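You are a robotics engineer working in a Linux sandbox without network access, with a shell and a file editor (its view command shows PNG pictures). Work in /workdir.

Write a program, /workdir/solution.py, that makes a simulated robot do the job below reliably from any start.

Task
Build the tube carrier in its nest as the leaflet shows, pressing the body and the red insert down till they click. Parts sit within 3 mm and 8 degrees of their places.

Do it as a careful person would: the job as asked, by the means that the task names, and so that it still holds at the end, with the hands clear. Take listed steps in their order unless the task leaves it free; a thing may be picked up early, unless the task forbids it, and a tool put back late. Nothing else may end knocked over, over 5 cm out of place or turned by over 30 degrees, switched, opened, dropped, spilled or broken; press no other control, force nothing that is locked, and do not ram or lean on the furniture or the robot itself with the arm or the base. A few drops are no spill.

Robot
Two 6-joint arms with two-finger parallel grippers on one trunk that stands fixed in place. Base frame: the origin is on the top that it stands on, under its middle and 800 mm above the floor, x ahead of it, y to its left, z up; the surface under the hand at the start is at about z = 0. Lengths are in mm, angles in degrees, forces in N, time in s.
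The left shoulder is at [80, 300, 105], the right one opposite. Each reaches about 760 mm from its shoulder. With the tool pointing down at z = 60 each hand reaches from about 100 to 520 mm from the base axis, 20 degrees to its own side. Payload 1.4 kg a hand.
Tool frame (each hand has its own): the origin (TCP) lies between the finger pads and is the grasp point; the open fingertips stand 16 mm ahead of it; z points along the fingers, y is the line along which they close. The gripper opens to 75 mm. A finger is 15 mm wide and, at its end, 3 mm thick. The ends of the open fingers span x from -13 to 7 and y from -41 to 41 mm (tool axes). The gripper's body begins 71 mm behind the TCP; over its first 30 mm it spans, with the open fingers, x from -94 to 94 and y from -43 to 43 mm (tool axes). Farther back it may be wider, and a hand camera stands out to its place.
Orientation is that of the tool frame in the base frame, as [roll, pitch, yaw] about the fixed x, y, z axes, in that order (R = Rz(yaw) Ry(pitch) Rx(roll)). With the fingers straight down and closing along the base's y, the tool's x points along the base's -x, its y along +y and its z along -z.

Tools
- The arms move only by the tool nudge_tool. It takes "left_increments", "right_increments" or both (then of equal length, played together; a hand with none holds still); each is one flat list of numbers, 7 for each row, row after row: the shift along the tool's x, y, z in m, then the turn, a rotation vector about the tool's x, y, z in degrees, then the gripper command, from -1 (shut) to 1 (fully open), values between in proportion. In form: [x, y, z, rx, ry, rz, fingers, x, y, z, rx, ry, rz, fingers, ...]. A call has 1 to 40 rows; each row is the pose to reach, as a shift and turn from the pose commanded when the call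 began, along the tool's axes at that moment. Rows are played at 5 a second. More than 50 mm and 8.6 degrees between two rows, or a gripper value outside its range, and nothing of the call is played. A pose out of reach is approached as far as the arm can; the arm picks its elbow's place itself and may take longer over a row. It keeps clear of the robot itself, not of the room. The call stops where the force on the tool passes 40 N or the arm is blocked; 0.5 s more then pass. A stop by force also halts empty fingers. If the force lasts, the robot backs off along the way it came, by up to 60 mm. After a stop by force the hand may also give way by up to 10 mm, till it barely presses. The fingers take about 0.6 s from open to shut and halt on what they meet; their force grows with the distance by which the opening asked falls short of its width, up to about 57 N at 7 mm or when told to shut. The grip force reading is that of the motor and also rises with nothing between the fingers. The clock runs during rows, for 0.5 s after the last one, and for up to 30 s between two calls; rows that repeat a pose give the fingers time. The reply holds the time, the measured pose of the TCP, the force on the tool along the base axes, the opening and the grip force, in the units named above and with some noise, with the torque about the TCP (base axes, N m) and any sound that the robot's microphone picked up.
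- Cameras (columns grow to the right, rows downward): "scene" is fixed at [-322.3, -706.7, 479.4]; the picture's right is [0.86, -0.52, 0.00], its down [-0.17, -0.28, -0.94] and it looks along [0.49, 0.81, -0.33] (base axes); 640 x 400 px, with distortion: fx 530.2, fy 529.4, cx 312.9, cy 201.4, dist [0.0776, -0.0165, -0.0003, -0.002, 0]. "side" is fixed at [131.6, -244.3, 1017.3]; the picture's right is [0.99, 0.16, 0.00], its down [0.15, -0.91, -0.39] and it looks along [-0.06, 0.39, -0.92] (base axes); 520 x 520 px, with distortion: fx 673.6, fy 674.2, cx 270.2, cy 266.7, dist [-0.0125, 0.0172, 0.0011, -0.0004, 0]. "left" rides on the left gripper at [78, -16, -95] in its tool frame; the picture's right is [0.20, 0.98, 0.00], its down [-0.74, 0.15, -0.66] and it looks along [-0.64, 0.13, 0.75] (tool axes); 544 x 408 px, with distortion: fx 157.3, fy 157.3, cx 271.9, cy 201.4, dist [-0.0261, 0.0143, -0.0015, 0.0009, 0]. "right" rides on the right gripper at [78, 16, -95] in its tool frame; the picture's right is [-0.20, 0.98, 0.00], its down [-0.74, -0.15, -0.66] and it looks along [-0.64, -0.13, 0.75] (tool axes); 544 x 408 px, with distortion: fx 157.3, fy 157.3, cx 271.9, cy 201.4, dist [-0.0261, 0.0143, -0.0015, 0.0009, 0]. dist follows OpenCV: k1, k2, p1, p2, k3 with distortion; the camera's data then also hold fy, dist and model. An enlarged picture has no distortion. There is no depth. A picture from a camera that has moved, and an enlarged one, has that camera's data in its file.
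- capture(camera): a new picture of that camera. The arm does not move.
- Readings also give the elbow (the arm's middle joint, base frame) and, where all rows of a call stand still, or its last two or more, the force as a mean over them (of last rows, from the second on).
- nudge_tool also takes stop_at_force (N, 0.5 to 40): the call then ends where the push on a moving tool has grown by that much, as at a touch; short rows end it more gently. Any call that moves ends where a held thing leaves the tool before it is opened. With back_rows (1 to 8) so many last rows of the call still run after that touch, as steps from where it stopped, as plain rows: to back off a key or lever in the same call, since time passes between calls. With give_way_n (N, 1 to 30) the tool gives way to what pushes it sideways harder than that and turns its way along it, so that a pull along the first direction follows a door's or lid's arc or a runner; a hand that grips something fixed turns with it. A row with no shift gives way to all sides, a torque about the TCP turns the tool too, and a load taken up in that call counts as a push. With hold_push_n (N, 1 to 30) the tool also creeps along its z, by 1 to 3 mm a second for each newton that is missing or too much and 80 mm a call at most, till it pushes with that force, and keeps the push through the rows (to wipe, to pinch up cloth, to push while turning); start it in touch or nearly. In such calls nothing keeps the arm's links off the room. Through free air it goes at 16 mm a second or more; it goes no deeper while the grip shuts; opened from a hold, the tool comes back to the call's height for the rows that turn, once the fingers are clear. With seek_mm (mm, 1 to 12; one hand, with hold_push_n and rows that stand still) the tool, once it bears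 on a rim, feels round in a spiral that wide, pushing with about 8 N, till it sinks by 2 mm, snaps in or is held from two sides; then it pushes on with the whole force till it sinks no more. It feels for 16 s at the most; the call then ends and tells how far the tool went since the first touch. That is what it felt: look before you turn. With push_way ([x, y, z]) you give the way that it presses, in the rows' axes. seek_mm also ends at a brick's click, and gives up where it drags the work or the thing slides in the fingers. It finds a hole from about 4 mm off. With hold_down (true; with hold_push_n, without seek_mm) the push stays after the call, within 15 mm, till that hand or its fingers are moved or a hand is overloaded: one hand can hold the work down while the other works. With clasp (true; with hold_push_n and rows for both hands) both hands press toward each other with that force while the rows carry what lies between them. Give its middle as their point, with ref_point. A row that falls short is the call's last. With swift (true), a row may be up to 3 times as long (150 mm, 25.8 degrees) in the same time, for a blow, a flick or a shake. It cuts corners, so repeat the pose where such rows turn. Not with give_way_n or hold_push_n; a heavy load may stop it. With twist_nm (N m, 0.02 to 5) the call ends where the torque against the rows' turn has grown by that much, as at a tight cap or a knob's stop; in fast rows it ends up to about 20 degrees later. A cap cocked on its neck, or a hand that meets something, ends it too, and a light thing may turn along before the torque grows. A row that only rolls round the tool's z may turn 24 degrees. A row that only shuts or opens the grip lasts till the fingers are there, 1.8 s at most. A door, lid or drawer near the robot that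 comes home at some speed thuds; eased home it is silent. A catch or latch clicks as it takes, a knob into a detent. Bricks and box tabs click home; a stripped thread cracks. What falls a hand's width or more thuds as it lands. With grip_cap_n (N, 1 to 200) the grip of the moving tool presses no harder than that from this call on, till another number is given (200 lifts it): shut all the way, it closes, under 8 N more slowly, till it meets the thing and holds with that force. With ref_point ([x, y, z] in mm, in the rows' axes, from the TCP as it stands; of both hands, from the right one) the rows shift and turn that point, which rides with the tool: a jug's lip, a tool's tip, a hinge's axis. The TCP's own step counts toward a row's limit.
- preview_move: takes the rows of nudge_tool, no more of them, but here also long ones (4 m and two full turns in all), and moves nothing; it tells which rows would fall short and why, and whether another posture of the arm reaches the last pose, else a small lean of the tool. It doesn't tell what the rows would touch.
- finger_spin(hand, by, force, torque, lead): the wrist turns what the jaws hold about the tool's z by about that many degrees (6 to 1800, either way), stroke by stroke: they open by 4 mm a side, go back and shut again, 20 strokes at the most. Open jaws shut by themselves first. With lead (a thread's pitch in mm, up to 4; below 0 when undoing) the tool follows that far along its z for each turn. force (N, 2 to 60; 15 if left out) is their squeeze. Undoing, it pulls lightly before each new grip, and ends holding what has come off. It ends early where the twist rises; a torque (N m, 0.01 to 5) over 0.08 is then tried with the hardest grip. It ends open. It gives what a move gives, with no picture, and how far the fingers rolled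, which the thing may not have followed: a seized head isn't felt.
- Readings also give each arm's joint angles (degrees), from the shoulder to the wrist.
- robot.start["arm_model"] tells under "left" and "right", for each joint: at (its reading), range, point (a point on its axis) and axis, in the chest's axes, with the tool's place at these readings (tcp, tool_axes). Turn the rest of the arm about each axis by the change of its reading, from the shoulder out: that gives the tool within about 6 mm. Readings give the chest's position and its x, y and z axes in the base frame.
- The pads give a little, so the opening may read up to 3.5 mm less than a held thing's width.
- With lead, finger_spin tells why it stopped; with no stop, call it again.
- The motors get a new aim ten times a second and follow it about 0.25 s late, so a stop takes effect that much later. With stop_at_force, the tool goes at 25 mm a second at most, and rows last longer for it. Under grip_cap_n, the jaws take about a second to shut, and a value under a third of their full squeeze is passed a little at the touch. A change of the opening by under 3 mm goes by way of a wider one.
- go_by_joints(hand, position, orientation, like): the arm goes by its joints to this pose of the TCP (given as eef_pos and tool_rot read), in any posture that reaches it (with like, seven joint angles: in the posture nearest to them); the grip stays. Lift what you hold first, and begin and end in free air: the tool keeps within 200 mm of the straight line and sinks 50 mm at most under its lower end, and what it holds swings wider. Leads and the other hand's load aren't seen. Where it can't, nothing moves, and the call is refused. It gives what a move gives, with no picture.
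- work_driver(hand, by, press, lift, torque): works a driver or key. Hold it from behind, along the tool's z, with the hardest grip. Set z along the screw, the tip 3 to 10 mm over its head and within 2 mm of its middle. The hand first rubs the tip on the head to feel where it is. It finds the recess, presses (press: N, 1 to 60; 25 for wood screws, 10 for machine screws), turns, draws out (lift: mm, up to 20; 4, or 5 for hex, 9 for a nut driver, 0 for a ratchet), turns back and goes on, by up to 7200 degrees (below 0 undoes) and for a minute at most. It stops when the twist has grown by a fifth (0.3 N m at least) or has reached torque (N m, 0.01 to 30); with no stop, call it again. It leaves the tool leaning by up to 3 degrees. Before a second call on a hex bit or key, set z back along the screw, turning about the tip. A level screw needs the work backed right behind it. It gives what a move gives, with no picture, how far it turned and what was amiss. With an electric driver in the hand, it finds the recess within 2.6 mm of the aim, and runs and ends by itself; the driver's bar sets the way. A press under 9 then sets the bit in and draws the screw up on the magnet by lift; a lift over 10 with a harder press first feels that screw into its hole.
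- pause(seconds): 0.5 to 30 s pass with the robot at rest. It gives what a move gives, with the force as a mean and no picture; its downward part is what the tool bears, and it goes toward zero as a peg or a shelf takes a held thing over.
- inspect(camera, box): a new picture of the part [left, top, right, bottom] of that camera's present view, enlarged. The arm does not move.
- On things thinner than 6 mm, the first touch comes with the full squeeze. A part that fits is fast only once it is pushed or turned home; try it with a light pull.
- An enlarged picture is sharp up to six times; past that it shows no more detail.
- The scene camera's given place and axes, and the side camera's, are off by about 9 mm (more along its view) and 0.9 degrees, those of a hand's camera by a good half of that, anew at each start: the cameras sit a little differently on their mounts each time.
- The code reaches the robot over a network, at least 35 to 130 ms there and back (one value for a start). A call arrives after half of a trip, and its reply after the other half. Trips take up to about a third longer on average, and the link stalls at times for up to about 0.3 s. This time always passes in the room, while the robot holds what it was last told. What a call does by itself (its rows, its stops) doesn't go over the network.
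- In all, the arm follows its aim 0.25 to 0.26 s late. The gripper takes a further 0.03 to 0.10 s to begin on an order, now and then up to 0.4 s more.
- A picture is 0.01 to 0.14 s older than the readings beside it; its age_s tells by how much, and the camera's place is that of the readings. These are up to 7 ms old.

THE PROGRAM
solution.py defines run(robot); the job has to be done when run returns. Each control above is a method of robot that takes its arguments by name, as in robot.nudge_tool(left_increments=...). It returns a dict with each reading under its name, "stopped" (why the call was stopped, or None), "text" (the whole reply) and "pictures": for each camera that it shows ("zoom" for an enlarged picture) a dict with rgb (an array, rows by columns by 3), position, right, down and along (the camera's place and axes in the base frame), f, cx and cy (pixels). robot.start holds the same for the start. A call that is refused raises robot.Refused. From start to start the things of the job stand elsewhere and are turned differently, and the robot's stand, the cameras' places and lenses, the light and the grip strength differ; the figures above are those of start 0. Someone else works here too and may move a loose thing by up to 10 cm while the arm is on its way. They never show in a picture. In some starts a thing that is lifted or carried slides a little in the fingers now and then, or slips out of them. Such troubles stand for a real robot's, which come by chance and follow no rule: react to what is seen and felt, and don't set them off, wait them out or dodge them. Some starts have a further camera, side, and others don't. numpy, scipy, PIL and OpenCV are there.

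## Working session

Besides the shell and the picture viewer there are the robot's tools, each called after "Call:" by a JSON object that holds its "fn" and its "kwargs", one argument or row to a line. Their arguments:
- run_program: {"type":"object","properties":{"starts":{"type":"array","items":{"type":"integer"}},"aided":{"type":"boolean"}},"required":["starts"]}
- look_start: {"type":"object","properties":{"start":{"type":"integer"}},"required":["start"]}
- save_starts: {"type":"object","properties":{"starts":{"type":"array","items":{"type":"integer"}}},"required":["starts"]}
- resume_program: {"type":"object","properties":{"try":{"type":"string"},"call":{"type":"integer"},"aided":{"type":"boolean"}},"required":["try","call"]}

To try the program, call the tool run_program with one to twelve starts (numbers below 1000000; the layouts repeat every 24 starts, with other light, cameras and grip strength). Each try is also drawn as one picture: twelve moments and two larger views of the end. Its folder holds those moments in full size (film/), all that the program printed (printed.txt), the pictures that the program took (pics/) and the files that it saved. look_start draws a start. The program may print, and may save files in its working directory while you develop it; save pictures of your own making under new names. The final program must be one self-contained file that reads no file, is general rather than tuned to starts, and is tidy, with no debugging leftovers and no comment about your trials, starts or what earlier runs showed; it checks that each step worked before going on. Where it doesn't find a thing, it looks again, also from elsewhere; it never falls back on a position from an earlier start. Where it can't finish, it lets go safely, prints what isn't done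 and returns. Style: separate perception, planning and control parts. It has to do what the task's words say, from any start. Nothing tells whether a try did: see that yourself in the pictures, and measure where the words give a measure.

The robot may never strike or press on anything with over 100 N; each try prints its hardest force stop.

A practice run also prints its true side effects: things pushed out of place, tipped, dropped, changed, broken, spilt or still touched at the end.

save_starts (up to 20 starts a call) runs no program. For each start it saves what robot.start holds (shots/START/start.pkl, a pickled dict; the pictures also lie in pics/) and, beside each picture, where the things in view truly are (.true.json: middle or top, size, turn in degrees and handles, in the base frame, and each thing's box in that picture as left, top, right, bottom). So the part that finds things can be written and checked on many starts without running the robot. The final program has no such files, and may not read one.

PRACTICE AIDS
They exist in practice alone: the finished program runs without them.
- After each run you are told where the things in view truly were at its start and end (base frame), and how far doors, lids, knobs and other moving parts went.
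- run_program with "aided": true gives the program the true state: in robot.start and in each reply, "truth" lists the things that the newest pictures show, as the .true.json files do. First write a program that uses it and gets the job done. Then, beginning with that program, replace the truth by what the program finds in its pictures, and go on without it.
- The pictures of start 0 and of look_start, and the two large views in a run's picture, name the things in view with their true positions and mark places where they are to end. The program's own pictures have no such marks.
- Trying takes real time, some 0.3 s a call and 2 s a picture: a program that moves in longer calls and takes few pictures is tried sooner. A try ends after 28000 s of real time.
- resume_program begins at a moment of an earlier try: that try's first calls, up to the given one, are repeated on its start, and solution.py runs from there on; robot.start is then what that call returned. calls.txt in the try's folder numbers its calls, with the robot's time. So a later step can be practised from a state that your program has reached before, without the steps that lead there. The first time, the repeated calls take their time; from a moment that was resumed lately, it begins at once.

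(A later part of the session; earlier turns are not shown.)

Call:
{"fn": "run_program", "kwargs": {
  "starts": [13,37,23,20],
  "aided": true
}}

```text
start 13: the program ran to its end; ended at 187 s after 132 calls; force stops 0; side effects: none; picture: runs/025_start13/film.png
truly, at the start (base frame, mm): ribbed carrier foot middle [221.0, 174.0, 9.0], turned 178.0 degrees; brass ballast ring middle [50.0, 174.0, 6.0], turned -54.0 degrees; blue chip capsule middle [0.0, 138.0, 6.0], turned 61.0 degrees; numbered carrier body middle [290.0, 19.0, 15.0], turned -60.0 degrees; red funnel insert middle [104.0, 75.0, 14.0], turned -82.0 degrees; carrier leaflet middle [387.0, 344.0, 133.0], turned -94.0 degrees; red plug middle [377.0, -327.0, 7.0], turned -90.0 degrees; red plug middle [377.0, -263.0, 7.0], turned -90.0 degrees; blue plug middle [377.0, -393.0, 7.0], turned -90.0 degrees; green plug middle [377.0, -197.0, 7.0], turned -90.0 degrees; red lead middle [250.0, -295.0, 3.0]; green plug middle [377.0, -133.0, 7.0], turned -90.0 degrees; green lead middle [250.0, -165.0, 3.0]
truly, at the end (base frame, mm): ribbed carrier foot middle [183.0, 49.0, 15.0], turned -130.0 degrees; brass ballast ring middle [183.0, 49.0, 21.0], turned -36.0 degrees; blue chip capsule middle [44.0, 94.0, 6.0], turned 56.0 degrees; numbered carrier body middle [290.0, 19.0, 15.0], turned -60.0 degrees; red funnel insert middle [104.0, 75.0, 14.0], turned -82.0 degrees; red plug middle [377.0, -327.0, 7.0], turned -90.0 degrees; red plug middle [377.0, -263.0, 7.0], turned -90.0 degrees; blue plug middle [377.0, -393.0, 7.0], turned -90.0 degrees; green plug middle [377.0, -197.0, 7.0], turned -90.0 degrees; carrier leaflet middle [387.0, 344.0, 133.0], turned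 -94.0 degrees; red lead middle [250.0, -295.0, 3.0]; green plug middle [377.0, -133.0, 7.0], turned -90.0 degrees; green lead middle [250.0, -165.0, 3.0]
Not put in: capsule, body, insert (the way is blocked).
ked
#122 row 1 (row 1: the arm would meet the robot's body; short by 13.0 mm an
#122 !! get_over: the way is blocked
#124 row 1 (row 1: the arm would meet the robot's body; short by 13.0 mm an
#124 !! get_over: the way is blocked
#126 row 1 (row 1: the arm would meet the robot's body; short by 13.0 mm an
#126 !! get_over: the way is blocked
#128 row 1 (row 1: the arm would meet the robot's body; short by 13.0 mm an
#128 !! get_over: the way is blocked
#130 row 1 (row 1: the arm would meet the robot's body; short by 13.0 mm an
#130 !! get_over: the way is blocked
#130 !! add: the way is blocked
END calls 132 pics 49 t 187 real 401 cpu 80 mem 201

start 37: the program ran to its end; ended at 928 s after 507 calls; force stops 0; side effects: none; picture: runs/025_start37/film.png
truly, at the start (base frame, mm): ribbed carrier foot middle [221.0, 174.0, 9.0], turned 178.0 degrees; brass ballast ring middle [50.0, 174.0, 6.0], turned -54.0 degrees; blue chip capsule middle [0.0, 138.0, 6.0], turned 61.0 degrees; numbered carrier body middle [290.0, 19.0, 15.0], turned -60.0 degrees; red funnel insert middle [104.0, 75.0, 14.0], turned -82.0 degrees; carrier leaflet middle [387.0, 344.0, 133.0], turned -94.0 degrees; red plug middle [377.0, -327.0, 7.0], turned -90.0 degrees; red plug middle [377.0, -263.0, 7.0], turned -90.0 degrees; blue plug middle [377.0, -393.0, 7.0], turned -90.0 degrees; green plug middle [377.0, -197.0, 7.0], turned -90.0 degrees; red lead middle [250.0, -295.0, 3.0]; green plug middle [377.0, -133.0, 7.0], turned -90.0 degrees; green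 lead middle [250.0, -165.0, 3.0]
truly, at the end (base frame, mm): ribbed carrier foot middle [183.0, 51.0, 15.0], turned -130.0 degrees; brass ballast ring middle [183.0, 51.0, 21.0], turned -36.0 degrees; blue chip capsule middle [182.0, 51.0, 21.0], turned 165.0 degrees; numbered carrier body middle [183.0, 51.0, 38.0], turned -33.0 degrees; red funnel insert middle [183.0, 51.0, 46.0], turned -128.0 degrees; red plug middle [377.0, -327.0, 7.0], turned -90.0 degrees; red plug middle [377.0, -263.0, 7.0], turned -90.0 degrees; blue plug middle [377.0, -393.0, 7.0], turned -90.0 degrees; green plug middle [377.0, -197.0, 7.0], turned -90.0 degrees; carrier leaflet middle [387.0, 344.0, 133.0], turned -94.0 degrees; red lead middle [250.0, -295.0, 3.0]; green plug middle [377.0, -133.0, 7.0], turned -90.0 degrees; green lead middle [250.0, -165.0, 3.0]
#88 row 1 (row 1: the arm would meet the robot's body; short by 4.0 mm and
#165 check_seat capsule False
#167 check_seat capsule False
#169 check_seat capsule False
#170 check_seat capsule False
#208 !! find: cannot find the capsule
#298 !! find: cannot find the capsule
#335 !! find: cannot find the capsule
#372 !! find: cannot find the capsule
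#384 !! get_over: there is no room to grip the capsule
#386 check_seat capsule False
#438 snap
#485 snap
SABOTAGE pop after 11 2
END calls 507 pics 251 t 928 real 1943 cpu 523 mem 177

start 23: the program ran to its end; ended at 341 s after 279 calls; force stops 0; side effects: none; picture: runs/025_start23/film.png
truly, at the start (base frame, mm): ribbed carrier foot middle [146.0, 247.0, 9.0], turned 140.0 degrees; brass ballast ring middle [93.0, 68.0, 6.0], turned 48.0 degrees; blue chip capsule middle [115.0, -79.0, 6.0], turned -96.0 degrees; numbered carrier body middle [81.0, 167.0, 15.0], turned 79.0 degrees; red funnel insert middle [138.0, 149.0, 14.0], turned -17.0 degrees; red plug middle [377.0, -327.0, 7.0], turned -90.0 degrees; red plug middle [377.0, -263.0, 7.0], turned -90.0 degrees; carrier leaflet middle [422.0, 237.0, 133.0], turned -83.0 degrees; blue plug middle [377.0, -393.0, 7.0], turned -90.0 degrees; green plug middle [377.0, -197.0, 7.0], turned -90.0 degrees; red lead middle [250.0, -295.0, 3.0]; green plug middle [377.0, -133.0, 7.0], turned -90.0 degrees; green lead middle [250.0, -165.0, 3.0]
truly, at the end (base frame, mm): ribbed carrier foot middle [182.0, 49.0, 15.0], turned 60.0 degrees; brass ballast ring middle [183.0, 49.0, 21.0], turned 36.0 degrees; blue chip capsule middle [182.0, 49.0, 21.0], turned -79.0 degrees; numbered carrier body middle [182.0, 49.0, 38.0], turned 108.0 degrees; red funnel insert middle [182.0, 49.0, 46.0], turned -7.0 degrees; red plug middle [377.0, -327.0, 7.0], turned -90.0 degrees; red plug middle [377.0, -263.0, 7.0], turned -90.0 degrees; blue plug middle [377.0, -393.0, 7.0], turned -90.0 degrees; green plug middle [377.0, -197.0, 7.0], turned -90.0 degrees; carrier leaflet middle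 [422.0, 237.0, 133.0], turned -83.0 degrees; red lead middle [250.0, -295.0, 3.0]; green plug middle [377.0, -133.0, 7.0], turned -90.0 degrees; green lead middle [250.0, -165.0, 3.0]
#41 stopped in row 9 (left hand): the held thing left the tool; the comman
#41 !! place: the foot is not in the fingers
#211 snap
#255 snap
SABOTAGE pop after 11 2
END calls 279 pics 102 t 341 real 760 cpu 156 mem 172

start 20: the program ran to its end; ended at 691 s after 572 calls; force stops 0; side effects: none; picture: runs/025_start20/film.png
truly, at the start (base frame, mm): ribbed carrier foot middle [206.0, 249.0, 9.0], turned 36.0 degrees; brass ballast ring middle [190.0, 110.0, 6.0], turned 147.0 degrees; blue chip capsule middle [259.0, -15.0, 6.0], turned -151.0 degrees; numbered carrier body middle [145.0, 165.0, 15.0], turned 48.0 degrees; red funnel insert middle [59.0, -134.0, 14.0], turned 129.0 degrees; carrier leaflet middle [394.0, 211.0, 133.0], turned -89.0 degrees; red plug middle [327.0, -327.0, 7.0], turned -90.0 degrees; red plug middle [327.0, -263.0, 7.0], turned -90.0 degrees; blue plug middle [327.0, -393.0, 7.0], turned -90.0 degrees; green plug middle [327.0, -197.0, 7.0], turned -90.0 degrees; red lead middle [200.0, -295.0, 3.0]; green plug middle [327.0, -133.0, 7.0], turned -90.0 degrees; green lead middle [200.0, -165.0, 3.0]
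truly, at the end (base frame, mm): ribbed carrier foot middle [133.0, 49.0, 15.0], turned -52.0 degrees; brass ballast ring middle [132.0, 48.0, 21.0], turned 125.0 degrees; blue chip capsule middle [133.0, 49.0, 21.0], turned -43.0 degrees; numbered carrier body middle [149.0, 157.0, 15.0], turned 27.0 degrees; red funnel insert middle [149.0, 157.0, 23.0], turned 80.0 degrees; red plug middle [327.0, -327.0, 7.0], turned -90.0 degrees; red plug middle [327.0, -263.0, 7.0], turned -90.0 degrees; blue plug middle [327.0, -393.0, 7.0], turned -90.0 degrees; green plug middle [327.0, -197.0, 7.0], turned -90.0 degrees; carrier leaflet middle [394.0, 211.0, 133.0], turned -89.0 degrees; red lead middle [200.0, -295.0, 3.0]; green plug middle [327.0, -133.0, 7.0], turned -90.0 degrees; green lead middle [200.0, -165.0, 3.0]
Not put in: insert (the nest is not as expected).
row 14 (left hand): the force on the tool changed by as muc
#160 stopped in row 16 (left hand): the force on the tool changed by as muc
#251 snap
#303 snap
#314 pop
SABOTAGE pop after 8 1
#526 !! put_in: the nest is not as expected
#529 !! put_in: the nest is not as expected
#533 stopped in row 10 (left hand): the force on the tool changed by as muc
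#560 !! put_in: the nest is not as expected
#563 !! put_in: the nest is not as expected
#566 !! put_in: the nest is not as expected
#566 !! add: the nest is not as expected
#569 stopped in row 11 (left hand): the force on the tool changed by as muc
END calls 572 pics 164 t 691 real 1467 cpu 251 mem 175
```

```bash
cd /workdir; ls; wc -l src/*.py; ls runs 2>/dev/null | tail -20
```

```text
__pycache__
dev
pics
runs
shots
solution.py
src
start0
  105 src/a_base.py
  126 src/b_shapes.py
  270 src/c_fit.py
  133 src/d_detect.py
  241 src/e_eye.py
   45 src/f_kin.py
  258 src/g_plan.py
  121 src/h_arm.py
  318 src/i_job.py
 1617 total
017_start5
017_start6
017_start7
017_start8
017_start9
018_start14
018_start7
019_start12
019_start13
019_start15
019_start16
020_start13
021_start13
022_start13
023_start13
024_start15
025_start13
025_start20
025_start23
025_start37
```

```bash
cd /workdir; cat src/a_base.py src/b_shapes.py
```

```text
"""Builds the tube carrier in its nest: foot, brass ring, blue capsule, body, red insert.

The arm's readings are only good to some millimetres and degrees, so every fine move is steered by the hand
camera: the outlines of the fingers and of the turned parts are fitted to enlarged pictures, and the hand is
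moved by the difference that it sees. Lengths are in mm, angles in degrees, forces in N.
"""
from dataclasses import dataclass, replace
from functools import partial

import cv2
import numpy as np
from numpy.lib.stride_tricks import sliding_window_view
from scipy.ndimage import gaussian_filter1d, maximum_filter
from scipy.spatial import KDTree
from scipy.spatial.transform import Rotation


# ======================================================================================================
# Geometry
# ======================================================================================================

X, Y, Z = np.eye(3)


def unit(v):
    return v / np.maximum(np.linalg.norm(v, axis=-1, keepdims=True), 1e-12)


def turn(axis, angle):
    return Rotation.from_rotvec(np.asarray(axis, float) * angle, degrees=True).as_matrix()


def rotation_vector(matrix):
    return Rotation.from_matrix(matrix).as_rotvec(degrees=True)


def angle_between(a, b):
    return float(np.degrees(np.arccos(np.clip(unit(a) @ unit(b), -1, 1))))


def lean(start, end):
    """The shortest rotation that takes one direction to another."""
    return turn(unit(np.cross(start, end + 1e-9 * X)), angle_between(start, end))


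def wrap(angle):
    return (angle + 180) % 360 - 180


def level_distance(a, b):
    return float(np.hypot(a[0] - b[0], a[1] - b[1]))


def polar(radius, azimuth, z=0.0):
    return np.array([radius * np.cos(np.radians(azimuth)), radius * np.sin(np.radians(azimuth)), z])


class Pose:
    """A place p and axes R (as columns)."""

    def __init__(self, p=(0, 0, 0), R=None):
        self.p = np.array(p, float)
        self.R = np.eye(3) if R is None else Rotation.from_matrix(R).as_matrix()

    @property
    def axis(self):
        return self.R[:, 2]

    def __matmul__(self, other):
        return Pose(self.outer(other.p), self.R @ other.R)

    def inverse(self):
        return Pose(-self.p @ self.R, self.R.T)

    def outer(self, points):
        return np.asarray(points, float) @ self.R.T + self.p

    def inner(self, points):
        return (np.asarray(points, float) - self.p) @ self.R

    def shifted(self, shift):
        return Pose(self.p + shift, self.R)

    def toward(self, other, share):
        twist = rotation_vector(other.R @ self.R.T)
        return Pose(self.p + share * (other.p - self.p), turn(twist, share) @ self.R)

    def gap(self, other):
        """Distance and angle to another pose."""
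        return np.linalg.norm(other.p - self.p), np.linalg.norm(rotation_vector(other.R @ self.R.T))


def upward(pose):
    """The way up from a part: along its axis if it stands on either end, else plumb."""
    return pose.axis * np.sign(pose.axis[2]) if abs(pose.axis[2]) > 0.9 else Z


def off_line(offset, direction):
    return float(np.linalg.norm(np.cross(offset, unit(direction))))


class Failure(Exception):
    """A step that cannot be completed."""


# ======================================================================================================
# Shapes of the parts and of the fingers
# ======================================================================================================

class Turned:
    """A solid of revolution. Its section is a list of (radius, height over its underside), anticlockwise. Its tint
    weighs the logarithms of red, green and blue so that it stands out from grey in light and shade alike."""

    def __init__(self, name, section, tint=None, reversible=False):
        self.name, self.section, self.tint, self.reversible = name, np.array(section, float), tint, reversible
        self.radius, self.height = self.section.max(axis=0)

    def end_radius(self, top):
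        r, z = self.section.T
        return r[np.abs(z - top * self.height) < 5].max()

    def restings(self):
        """The directions that its axis may have after a fall: on either end, aslant, or on its side."""
        slope = (self.end_radius(True) - self.end_radius(False)) / self.height
        standing = [Z] + [polar(0.35, azimuth, 1) for azimuth in range(0, 360, 45)]
        lying = [polar(1, azimuth, slope) for azimuth in range(0, 180 if self.reversible else 360, 15)]
        return unit(np.array(standing + lying + ([] if self.reversible else [-axis for axis in standing])))

    def contains(self, points):
        squares, z = points[..., 0] ** 2 + points[..., 1] ** 2, points[..., 2]
        close = (squares < self.radius ** 2) & (z > 0) & (z < self.height)
        r, z, inside = np.sqrt(squares[close]), z[close], False
        for (r0, z0), (r1, z1) in zip(self.section, np.roll(self.section, -1, axis=0)):
            if z0 != z1:
                inside ^= ((z0 > z) != (z1 > z)) & (r < r0 + (z - z0) * (r1 - r0) / (z1 - z0) - 1e-3)
        close[close] = inside
        return close

    def edges(self, eye):
        """Points and tangents of its rims, and of its flanks' silhouettes as seen from the eye."""
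        points, tangents = [], []
        eye_radius, eye_azimuth = np.hypot(eye[0], eye[1]), np.degrees(np.arctan2(eye[1], eye[0]))
        for (r, z), (r_next, z_next) in zip(self.section, np.roll(self.section, -1, axis=0)):
            if r == 0:
                continue
            angles = np.linspace(0, 2 * np.pi, int(30 + 4 * r), endpoint=False)
            radial = np.column_stack([np.cos(angles), np.sin(angles), 0 * angles])
            points.append(r * radial + z * Z)
            tangents.append(np.cross(Z, radial))
            if r_next == r < eye_radius and z_next > z + 3:
                heights = np.arange(z + 0.5, z_next - 0.4, 0.8)[:, None]
                for side in (-1, 1):
                    points.append(polar(r, eye_azimuth + side * np.degrees(np.arccos(r / eye_radius))) + heights * Z)
                    tangents.append(np.tile(Z, (len(heights), 1)))
        return np.concatenate(points), np.concatenate(tangents)


class Fingers:
    """Both fingers in the tool frame, at a given opening."""
    TIP = 16.0
    CORNERS = np.array([(-4.5, 0, TIP), (7, 0, TIP)])
    STROKES = (((7, 3.3, 13), (7, 7.04, -8), 20), ((7, 11.03, -20), (7, 16.04, -32), 10),
               ((6.7, 1.3, 15.7), (6.7, 2.0, 15.7), 4), ((5, 0.16, 15.5), (-3, 0.16, 15.5), 8),
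               ((-5.47, 0.16, 14), (-17.9, 0.16, 0), 16))

    def __init__(self, opening):
        self.half, self.tint = opening / 2, None

    @staticmethod
    def section(back):
        """A finger's least x and its thickness, so far behind its tip."""
        return np.maximum(-4.5 - np.maximum(0.9 * back, 1.5 * back - 28), -94), 3.3 + np.maximum(0.18 * back, 0.42 * back - 6)

    def contains(self, points):
        x, depth, back = points[..., 0], np.abs(points[..., 1]) - self.half, self.TIP - points[..., 2]
        least_x, thickness = self.section(back)
        return (back > -0.4) & (depth > -0.2) & (depth < thickness) & (x < 7.5) & (x > least_x)

    def surface(self, side):
        """Points over both faces of one finger."""
        points = []
        for back in (0, 6, 13, 21, 30, 40, 51, 63, 75, 87):
            least_x, thickness = self.section(back)
            for x in np.linspace(least_x, 7, 3 + back // 15):
                points += [(x, side * (self.half + depth), self.TIP - back) for depth in (0, min(thickness, 28))]
        return np.array(points)

    def edges(self, eye):
        points, tangents = [], []
        for side in (-1, 1):
            for start, end, count in self.STROKES:
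                stroke = (np.linspace(start, end, count) + self.half * Y) * (1, side, 1)
                points.append(stroke)
                tangents.append(np.tile(unit(stroke[-1] - stroke[0]), (count, 1)))
        return np.concatenate(points), np.concatenate(tangents)


SHAPES = {shape.name: shape for shape in (
    Turned('trunk', [(0, 0), (50, 0), (50, 45), (0, 45)]),
    Turned('nest', [(20.15, 0), (26.55, 0), (26.55, 5.6), (20.15, 6)]),
    Turned('foot', [(0, 1.7), (18.5, 1.7), (18.5, 5), (16.5, 5), (16.5, 9.5), (18.5, 9.5), (18.5, 12.2),
                    (16.5, 12.2), (16.5, 14.7), (18.5, 14.7), (18.5, 17), (13.45, 17), (12.45, 9), (0, 9)]),
    Turned('ring', [(6.55, 0), (11, 0), (11.85, 0.8), (11.85, 11.1), (11, 12), (7.5, 12)], tint=(0.6, 0.2, -0.8)),
    Turned('capsule', [(0, 0), (5.05, 0), (5.9, 0.9), (5.9, 11.1), (5.05, 12), (0, 12)], tint=(-0.7, 0, 0.7), reversible=True),
    Turned('body', [(13, 0), (16.2, 0), (16.2, 27.5), (14.65, 29), (10.8, 29), (9.8, 8.5), (0, 8.5), (0, 4.5), (12.4, 4.5)]),
    Turned('insert', [(6.9, 0), (8.2, 0), (9.2, 1), (9.2, 20), (13.2, 20), (13.2, 27.4), (12.6, 28), (10.25, 28), (6.9, 23)],
           tint=(0.8, -0.5, -0.3)))}
NEST_PLATE = 6.0
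ORDER = ('foot', 'ring', 'capsule', 'body', 'insert')


@dataclass(frozen=True)
class Fit:
    """How a part goes in. Heights count from the nest's plate."""
    host: str           # what it goes into or onto
    seat: float         # the height of its underside at the end
    mouth: float        # the height at which its underside has to be in line
    rim: float          # the height at which the fingertips would meet the host
    play: float         # how far it can sit off the host's axis
    grip_depth: float   # how far down its side the fingers reach
    catch: float = 0    # how far over its seat it rests on its catch
    clicks: int = 0     # how many catches hold in the carrier once its own has clicked


FITS = {'foot': Fit('nest', 0, 6, 6, 1.7, 8.5),
        'ring': Fit('foot', 9, 17, 17, 1.4, 6),
        'capsule': Fit('ring', 9, 21, 21, 0.8, 6),
        'body': Fit('foot', 17, 21, 17, 0.3, 14, catch=4, clicks=1),
        'insert': Fit('body', 26, 46, 46, 0.3, 5.5, catch=1.5, clicks=2)}
```

```bash
cd /workdir; cat src/c_fit.py src/d_detect.py
```

```text
# ======================================================================================================
# Perception: fitting outlines to pictures
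# ======================================================================================================

class View:
    """A picture without distortion, and the pose of its camera (axes: right, down, along)."""

    def __init__(self, picture, pose):
        self.pose = pose
        self.focal = picture['f']
        self.centre = np.array([picture['cx'], picture['cy']])
        rgb = picture['rgb']
        self.size = np.array(rgb.shape[1::-1])
        self.clear = np.ones(rgb.shape[:2], np.uint8)
        if picture.get('dist') is not None:
            ideal = camera_matrix({**picture, 'fy': self.focal})
            maps = cv2.initUndistortRectifyMap(camera_matrix(picture), np.array(picture['dist'], float), None, ideal,
                                               rgb.shape[1::-1], cv2.CV_32FC1)
            rgb = cv2.remap(rgb, *maps, cv2.INTER_CUBIC, borderMode=cv2.BORDER_REPLICATE)
            self.clear = self.shows(np.dstack(maps)).astype(np.uint8)
        self.rgb, self.fields = rgb.astype(np.float32), {}

    def coarse_edges(self, tint):
        """The edge field at half the picture's size. The edges of a tint, if one is given, count most."""
        if tint not in self.fields:
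            small = np.log(cv2.pyrDown(self.rgb) + 20)
            field = edge_field(small, 0.8, 0.024)
            if tint:
                field = 0.3 * field + 0.7 * edge_field(small @ np.float32(tint), 0.6, 0.06)
            self.fields[tint] = field * self.clear[::2, ::2]
        return self.fields[tint]

    def project(self, points):
        local = self.pose.inner(points)
        return local[..., :2] / np.maximum(local[..., 2:], 1) * self.focal + self.centre

    def slopes(self, points):
        """How each point's pixel moves with the point (n x 2 x 3)."""
        local = self.pose.inner(points)
        rows = self.pose.R.T
        return self.focal * (rows[:2] - (local[:, :2] / local[:, 2:])[:, :, None] * rows[2]) / local[:, 2, None, None]

    def normals(self, points, tangents):
        return unit(np.einsum('nij,nj->ni', self.slopes(points), tangents))[:, ::-1] * (1, -1)

    def cover(self, points):
        """Notes that the hull of these points hides what lies behind it."""
        cv2.fillConvexPoly(self.clear, cv2.convexHull(self.project(points).astype(np.int32)), 0)

    def discount(self, points):
        """Notes that the edges at these points are spoken for."""
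        for column, row in self.project(points).round():
            cv2.circle(self.clear, (int(column), int(row)), 3, 0, -1)
        self.fields = {}

    def shows(self, pixels):
        inside = np.all((pixels > 3) & (pixels < self.size - 4), axis=-1)
        column, row = np.moveaxis(np.clip(pixels, 0, self.size - 1).astype(int), -1, 0)
        return inside & (self.clear[row, column] > 0)

    def colours(self, pixels):
        pixels = pixels.astype(np.float32)
        return cv2.remap(self.rgb, pixels[..., 0], pixels[..., 1], cv2.INTER_LINEAR, borderMode=cv2.BORDER_REPLICATE)


def camera_matrix(picture):
    return np.array([[picture['f'], 0, picture['cx']], [0, picture.get('fy', picture['f']), picture['cy']], [0, 0, 1]])


@dataclass
class Solid:
    """A shape at a pose. The slack is how far it may be from there, along its own axes (mm) and in lean (degrees).
    After a fit it tells how much of its outline was visible, and as its support the share of that on an edge."""
    shape: object
    pose: Pose
    slack: tuple = (10, 10, 10)
    lean_slack: float = 5.0
    support: float = 0.0
    visible: float = 0.0

    @classmethod
    def about(cls, shape, middle, axis=Z, **options):
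        return cls(shape, Pose(middle - shape.height / 2 * axis, lean(Z, axis)), **options)

    @property
    def evidence(self):
        return (self.support - 0.45) * self.visible

    @property
    def middle(self):
        return self.pose.outer(self.shape.height / 2 * Z)

    @property
    def extent(self):
        """How far it extends from its middle: sideways, and up or down."""
        tilt = np.radians(angle_between(self.pose.axis, upward(self.pose)))
        along, radius = self.shape.height / 2, self.shape.radius
        return np.hypot(radius, along * np.sin(tilt)), along * abs(np.cos(tilt)) + radius * np.sin(tilt)

    @property
    def footing(self):
        """The point under its middle on which it rests."""
        return self.middle - self.extent[1] * upward(self.pose)

    def outline(self, view, others=()):
        """Points and tangents of the edges that neither itself nor the other solids hide."""
        points, tangents = self.shape.edges(self.pose.inner(view.pose.p))
        points, tangents = self.pose.outer(points), tangents @ self.pose.R.T
        if isinstance(self.shape, Turned):
            steps = np.r_[np.geomspace(0.4, 8, 14), np.arange(9.5, 110, 1.5)].astype(np.float32)
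            for solid in (self, *others):
                starts = solid.pose.inner(points).T.astype(np.float32)
                ways = (unit(view.pose.p - points) @ solid.pose.R).T.astype(np.float32)
                rays = starts[..., None] + ways[..., None] * steps[:40 if solid is self else None]
                seen = ~solid.shape.contains(np.moveaxis(rays, 0, -1)).any(axis=1)
                points, tangents = points[seen], tangents[seen]
        return points, tangents


def moved(solids, motion):
    return [replace(solid, pose=motion @ solid.pose) for solid in solids]


def support(solids):
    return np.average([solid.support for solid in solids], weights=[solid.visible + 1e-6 for solid in solids])


def edge_field(logarithms, blur, faint):
    """Edge directions as doubled-angle vectors, of length near 1 at clear edges and near 0 elsewhere."""
    smooth = cv2.GaussianBlur(logarithms, (0, 0), blur)
    gx, gy = (np.atleast_3d(cv2.Sobel(smooth, cv2.CV_32F, *order) / 8) for order in ((1, 0), (0, 1)))
    xx, yy, xy = (gx * gx).sum(axis=2), (gy * gy).sum(axis=2), (gx * gy).sum(axis=2)
    return np.array([xx - yy, 2 * xy]) / (xx + yy + faint ** 2)


def distinctness(pixels, width):
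    """Weights that are low where several edges of an outline crowd together within a width in pixels."""
    pairs = KDTree(pixels).query_pairs(3 * width, output_type='ndarray')
    nearness = np.exp(-0.5 * ((pixels[pairs[:, 0]] - pixels[pairs[:, 1]]) ** 2).sum(axis=1) / width ** 2)
    crowd = 1 + np.bincount(pairs.ravel(), np.repeat(nearness, 2), len(pixels))
    return np.minimum(1, (2 / crowd) ** 2)


def match_outline(windows, pixels, normals, weights):
    """How well an outline agrees with the edge field, for all shifts within the field's windows."""
    u, v = np.round(pixels).astype(int).T
    inside = (u >= 0) & (u < windows.shape[2]) & (v >= 0) & (v < windows.shape[1])
    nx, ny = normals.T
    shares = (np.array([nx * nx - ny * ny, 2 * nx * ny]) * weights / weights.sum())[:, inside]
    return np.tensordot(shares.astype(np.float32), windows[:, v[inside], u[inside]])


def search(view, solids, across, along, others=()):
    """Moves the solids together to where their outline fits best, within so many mm across and along the view."""
    outlines = [solid.outline(view, [s for s in (*solids, *others) if s is not solid]) for solid in solids]
    points, tangents = (np.concatenate(part) for part in zip(*outlines))
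    if len(points) < 20:
        return solids
    middle = points.mean(axis=0)
    ray, depth = unit(middle - view.pose.p), view.pose.inner(middle)[2]
    weights = distinctness(view.project(points), view.focal / depth)
    keep = slice(None, None, 1 + len(points) // 300)
    points, tangents, weights = points[keep], tangents[keep], weights[keep]
    span = int(np.ceil(across * view.focal / depth / 2))
    field = np.pad(view.coarse_edges(solids[0].shape.tint), ((0,), (2 * span,), (2 * span,)))
    windows = sliding_window_view(field, (2 * span + 1,) * 2, axis=(1, 2))
    best, best_shift = -np.inf, None
    for offset in np.linspace(-along, along, 1 + 2 * int(np.ceil(along / depth / 0.025))):
        tried = points + offset * ray
        score = match_outline(windows, view.project(tried) / 2 + span, view.normals(tried, tangents), weights)
        row, column = np.unravel_index(score.argmax(), score.shape)
        if score.max() > best:
            step = 2 * view.pose.inner(middle + offset * ray)[2] / view.focal
            best, best_shift = score.max(), offset * ray + view.pose.R @ (column - span, row - span, 0) * step
    return moved(solids, Pose(best_shift))


def find_edges(view, pixels, normals, reach):
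    """For each pixel: the offset along its normal to the likeliest edge near it, and how clear that edge is (0..1)."""
    steps = np.arange(-reach - 3, reach + 3.01, 0.5)
    across = pixels[:, None] + steps[:, None] * normals[:, None]
    along = normals[:, None, ::-1] * (1, -1)
    profile = sum(view.colours(across + side * along) for side in (-1.5, 0, 1.5)) / 3
    slope = 2 * np.linalg.norm(gaussian_filter1d(profile, 1.4, axis=1, order=1), axis=2)
    before, here, after = slope[:, :-2], slope[:, 1:-1], slope[:, 2:]
    peak = (here > before) & (here >= after)
    offset = steps[1:-1] + np.where(peak, 0.25 * (after - before) / np.maximum(2 * here - after - before, 1e-6), 0)
    clarity = here ** 2 / (here ** 2 + 25)
    merit = np.where(peak, clarity * np.exp(-2 * (offset / reach) ** 2), 0)
    pick = np.arange(len(pixels)), merit.argmax(axis=1)
    return offset[pick], np.where((merit[pick] > 0.05) & view.shows(pixels), clarity[pick], 0)


def skew(v):
    return np.cross(np.eye(3), v)


def refine(view, solids, others=(), anchor=None):
    """Fits the solids' poses to the edges in the picture. Each is tied by its slack to the one before it, and the
    first to the anchor or to where it is."""
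    fitted = [replace(solid, support=0.0, visible=0.0) for solid in solids]
    ties = [anchor or solids[0].pose] + [a.pose.inverse() @ b.pose for a, b in zip(solids, solids[1:])]
    outlines = []
    for round_, reach in enumerate((6, 5, 4, 3, 3, 2, 2, 2)):
        if round_ % 4 == 0:
            outlines = []
            for solid in fitted:
                points, tangents = solid.outline(view, [s for s in (*fitted, *others) if s is not solid])
                weights = distinctness(view.project(points), view.focal / view.pose.inner(solid.pose.p)[2])
                outlines.append((solid.pose.inner(points), tangents @ solid.pose.R, weights))
        rows, misses = [], []
        for i, (solid, (points, tangents, weights)) in enumerate(zip(fitted, outlines)):
            own = slice(6 * i, 6 * i + 6)
            if len(points):
                points = solid.pose.outer(points)
                normals = view.normals(points, tangents @ solid.pose.R.T)
                offsets, clarity = find_edges(view, view.project(points), normals, reach)
                pull = np.einsum('ni,nij->nj', normals, view.slopes(points))
                weight = np.sqrt(clarity * weights) / (1 + (offsets / (0.3 * reach)) ** 2)
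                row = np.zeros((len(points), 6 * len(solids)))
                row[:, own] = np.hstack([pull, np.radians(np.cross(points - solid.pose.p, pull))])
                rows.append(row * weight[:, None])
                misses.append(offsets * weight)
                solid.support = float(np.average(clarity * (np.abs(offsets) < 1), weights=weights))
                solid.visible = weights.sum()
            home = fitted[i - 1].pose @ ties[i] if i else ties[0]
            row = np.zeros((6, 6 * len(solids)))
            row[:, own] = np.eye(6)
            if i:
                row[:, 6 * i - 6:6 * i] = -np.eye(6)
                row[:3, 6 * i - 3:6 * i] = np.radians(skew(home.p - fitted[i - 1].pose.p))
            scale = np.kron(np.eye(2), home.R.T) / np.r_[solid.slack, [solid.lean_slack] * 3][:, None]
            rows.append(scale @ row)
            misses.append(scale @ np.r_[home.p - solid.pose.p, rotation_vector(home.R @ solid.pose.R.T)])
        step = np.linalg.lstsq(np.vstack(rows), np.concatenate(misses), rcond=None)[0].reshape(-1, 6)
        for solid, move in zip(fitted, step):
            solid.pose = Pose(solid.pose.p + move[:3], turn(move[3:], 1) @ solid.pose.R)
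    return fitted


def best_fit(view, solids, across, along, others=()):
    """Finds solids that belong together, fits them anew from several depths and leans, and keeps the best fit."""
    first = refine(view, search(view, solids, across, along, others), others)
    if not 0.3 < support(first) < 0.85:
        return first
    found = moved(solids, first[0].pose @ solids[0].pose.inverse())
    top = found[-1].pose.outer(found[-1].shape.height * Z)
    starts = [moved(found, Pose(depth * unit(top - view.pose.p))) for depth in (-3, -1.5, 1.5, 3)]
    for azimuth in (0, 90, 180, 270):
        leaning = Pose(top, turn(polar(1, azimuth), min(3, solids[0].lean_slack))) @ Pose(-top)
        starts.append(search(view, moved(found, leaning), 2, 8, others))
    return max([first] + [refine(view, start, others) for start in starts], key=support)


def best_resting(view, shape, middle, doubt, others):
    """Tries a part in all the ways in which it may rest near a point, and keeps the one that explains most edges."""
    def attempt(middle, axis, across, along):
        guess = Solid.about(shape, middle, axis, slack=(8, 8, 8), lean_slack=8)
        return refine(view, search(view, search(view, [guess], across, along, others), 3, along, others), others)[0]

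    def likeliest(solids):
        return sorted(solids, key=lambda solid: -solid.evidence)

    fits = likeliest(attempt(middle, axis, doubt, 14) for axis in shape.restings())[:3]
    for fit in fits[:2]:
        axes = [fit.pose.R @ polar(np.sin(np.radians(7)), azimuth, 1) for azimuth in range(0, 360, 90)] + [fit.pose.axis]
        fits += [attempt(fit.middle, unit(sign * axis), 4, 8) for axis in axes for sign in (1, -1)[:2 - shape.reversible]]
    return likeliest(best_fit(view, [fit], 3, 8, others)[0] for fit in likeliest(fits)[:2])[0]


# ======================================================================================================
# Perception: finding things on the table
# ======================================================================================================

TABLE_CORNER, TABLE_SIZE = np.array([-130, -270]), (620, 940)
TOP_RIMS = {'nest': (20.15, 26.55), 'foot': (13.4, 18.5), 'ring': (7.2, 11.7), 'capsule': (5.7,), 'body': (11, 16),
            'insert': (7, 10.5, 13.3)}


def plan_view(view, height, slant):
    """The picture's logarithm laid on a level plane at 1 mm a pixel, where that is seen with no more than a given
    slant, and the place of its first pixel."""
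    x, y = np.meshgrid(*(np.arange(n, dtype=np.float32) + start for n, start in zip(TABLE_SIZE, TABLE_CORNER)))
    pixels = view.project(np.dstack([x, y, np.full_like(x, height)]))
    seen = view.shows(pixels) & (np.hypot(x - view.pose.p[0], y - view.pose.p[1]) < slant * (view.pose.p[2] - height))
    left, top, columns, rows = cv2.boundingRect(seen.astype(np.uint8))
    part = np.s_[top:top + rows + 1, left:left + columns + 1]
    return np.log(view.colours(pixels[part]) + 20), seen[part], TABLE_CORNER + (left, top)


def annulus(radius, width):
    """A soft ring of unit weight, and the doubled angle of its normal."""
    size = int(radius + 3 * width) + 1
    y, x = np.mgrid[-size:size + 1, -size:size + 1]
    ring = np.exp(-0.5 * ((np.hypot(x, y) - radius) / width) ** 2)
    return (ring / ring.sum()).astype(np.float32), (2 * np.arctan2(y, x)).astype(np.float32)


def roundness(field, radius, width):
    """For each pixel: how well the edges on a ring about it run along that ring."""
    ring, angle = annulus(radius, width)
    return cv2.filter2D(field[0], -1, ring * np.cos(angle)) + cv2.filter2D(field[1], -1, ring * np.sin(angle))


def tint_contrast(plan, shape):
    """For each pixel: how much more of a part's tint there is within its radius than around it."""
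    tint = plan @ np.float32(shape.tint)
    inside, around = (cv2.filter2D(tint, -1, annulus(radius, 1.5)[0]) for radius in (0.7 * shape.radius, shape.radius + 7))
    return inside - around


def peaks(score, least, spacing, corner, height):
    """The scores and points of a plan's local maxima, the highest first."""
    rows, columns = np.nonzero((score > least) & (score == maximum_filter(score, spacing)))
    found = [(float(score[row, column]), np.r_[corner + (column, row), height]) for row, column in zip(rows, columns)]
    return sorted(found, key=lambda peak: -peak[0])


@dataclass
class Hint:
    """A place in a wide picture that looks like the top of an upright thing."""
    name: str
    score: float
    base: np.ndarray

    @property
    def top(self):
        return self.base + SHAPES[self.name].height * Z


def hints_of(view, name):
    """Where the rims and the colour of a thing's top face show in a wide picture."""
    shape, base = SHAPES[name], NEST_PLATE * (name == 'nest')
    plan, seen, corner = plan_view(view, base + shape.height, slant=1.6)
    field = edge_field(plan, 0.8, 0.02)
    score = np.max([np.mean([roundness(field, scale * radius, 0.8) for radius in TOP_RIMS[name]], axis=0)
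                    for scale in (0.9, 0.95, 1, 1.05, 1.1)], axis=0)
    if shape.tint:
        score = 0.6 * score + np.clip(tint_contrast(plan, shape), -0.3, 0.4)
    return [Hint(name, *peak) for peak in peaks(score * seen, 0.5, 21, corner, base)]


def blobs_of(view, shape):
    """Points at which a wide picture shows something of a part's size and colour, however it may lie."""
    height, radius = 0.8 * shape.radius, np.hypot(shape.radius, 0.35 * shape.height)
    plan, seen, corner = plan_view(view, height, slant=1.4)
    score = roundness(edge_field(plan, 0.8, 0.02) * seen, radius, 0.15 * radius) * radius / 6
    if shape.tint:
        score = 0.4 * np.tanh(score) + np.tanh(1.5 * tint_contrast(plan, shape))
    return [point for _, point in peaks(score * seen, 0.7, 27, corner, height)]


def sightings(view):
    """The round things in a wide picture: for each, the hints at what it may be, the best one first."""
    groups = []
    for hint in sorted((hint for name in TOP_RIMS for hint in hints_of(view, name)), key=lambda hint: -hint.score):
        for group in groups:
            if off_line(hint.top - group[0].top, hint.top - view.pose.p) < 0.8 * SHAPES[group[0].name].radius:
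                group.append(hint)
                break
        else:
            groups.append([hint])
    return groups


@dataclass
class Leaflet:
    """The leaning leaflet, as an obstacle: the frame's y runs along its lower edge and x points behind it."""
    frame: Pose
    span: tuple
    WIDTH, HEIGHT, SLOPE = 420, 270, 0.505

    def distance(self, points):
        x, y, z = np.moveaxis(self.frame.inner(points), -1, 0)
        outside = np.stack([(self.SLOPE * z - x) / np.hypot(1, self.SLOPE), self.span[0] - y, y - self.span[1], z - self.HEIGHT])
        return np.linalg.norm(np.maximum(outside, 0), axis=0) + np.minimum(outside.max(axis=0), 0)

    def agrees_with(self, other, point):
        apart = self.frame.inner(point)[0] - other.frame.inner(point)[0]
        return abs(apart) < 45 and self.frame.gap(other.frame)[1] < 10


def find_leaflet(view, level=0.0):
    """The leaflet by its lower edge: the nearest long straight line across the table. What is hidden counts to it."""
    plan, seen, corner = plan_view(view, level, slant=2.4)
    field = np.dstack([*edge_field(plan, 1.2, 0.015), seen]).astype(np.float32)
    offsets, steps = np.arange(190, 480), np.arange(-520, 420, 4)
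    window, lines = Leaflet.WIDTH // 4, []
    for yaw in np.arange(-32, 32, 0.5):
        frame = Pose((0, 300, 0), turn(Z, yaw))
        warp = np.column_stack([4 * frame.R[:2, 1], frame.R[:2, 0], frame.outer((offsets[0], steps[0], 0))[:2] - corner])
        cos2, sin2, seen = cv2.split(cv2.warpAffine(field, warp, (len(steps), len(offsets)), flags=cv2.INTER_LINEAR | cv2.WARP_INVERSE_MAP))
        sums = np.cumsum(seen * (np.maximum(cos2 * np.cos(np.radians(2 * yaw)) + sin2 * np.sin(np.radians(2 * yaw)), 0) - 0.3), axis=1)
        sums = sums[:, window:] - sums[:, :-window]
        lines += [(sums[i].max(), yaw, offsets[i], sums[i]) for i in np.nonzero(sums.max(axis=1) > 10)[0]]
    if not lines:
        return None
    best, yaw, _, _ = max(lines, key=lambda line: line[0])
    score, _, offset, row = min((line for line in lines if line[1] == yaw and line[0] > 0.6 * best), key=lambda line: line[2])
    starts = steps[:-window][row > score - 2]
    return Leaflet(Pose((0, 300, level), turn(Z, yaw)) @ Pose(offset * X), (starts.min(), starts.max() + Leaflet.WIDTH))
```

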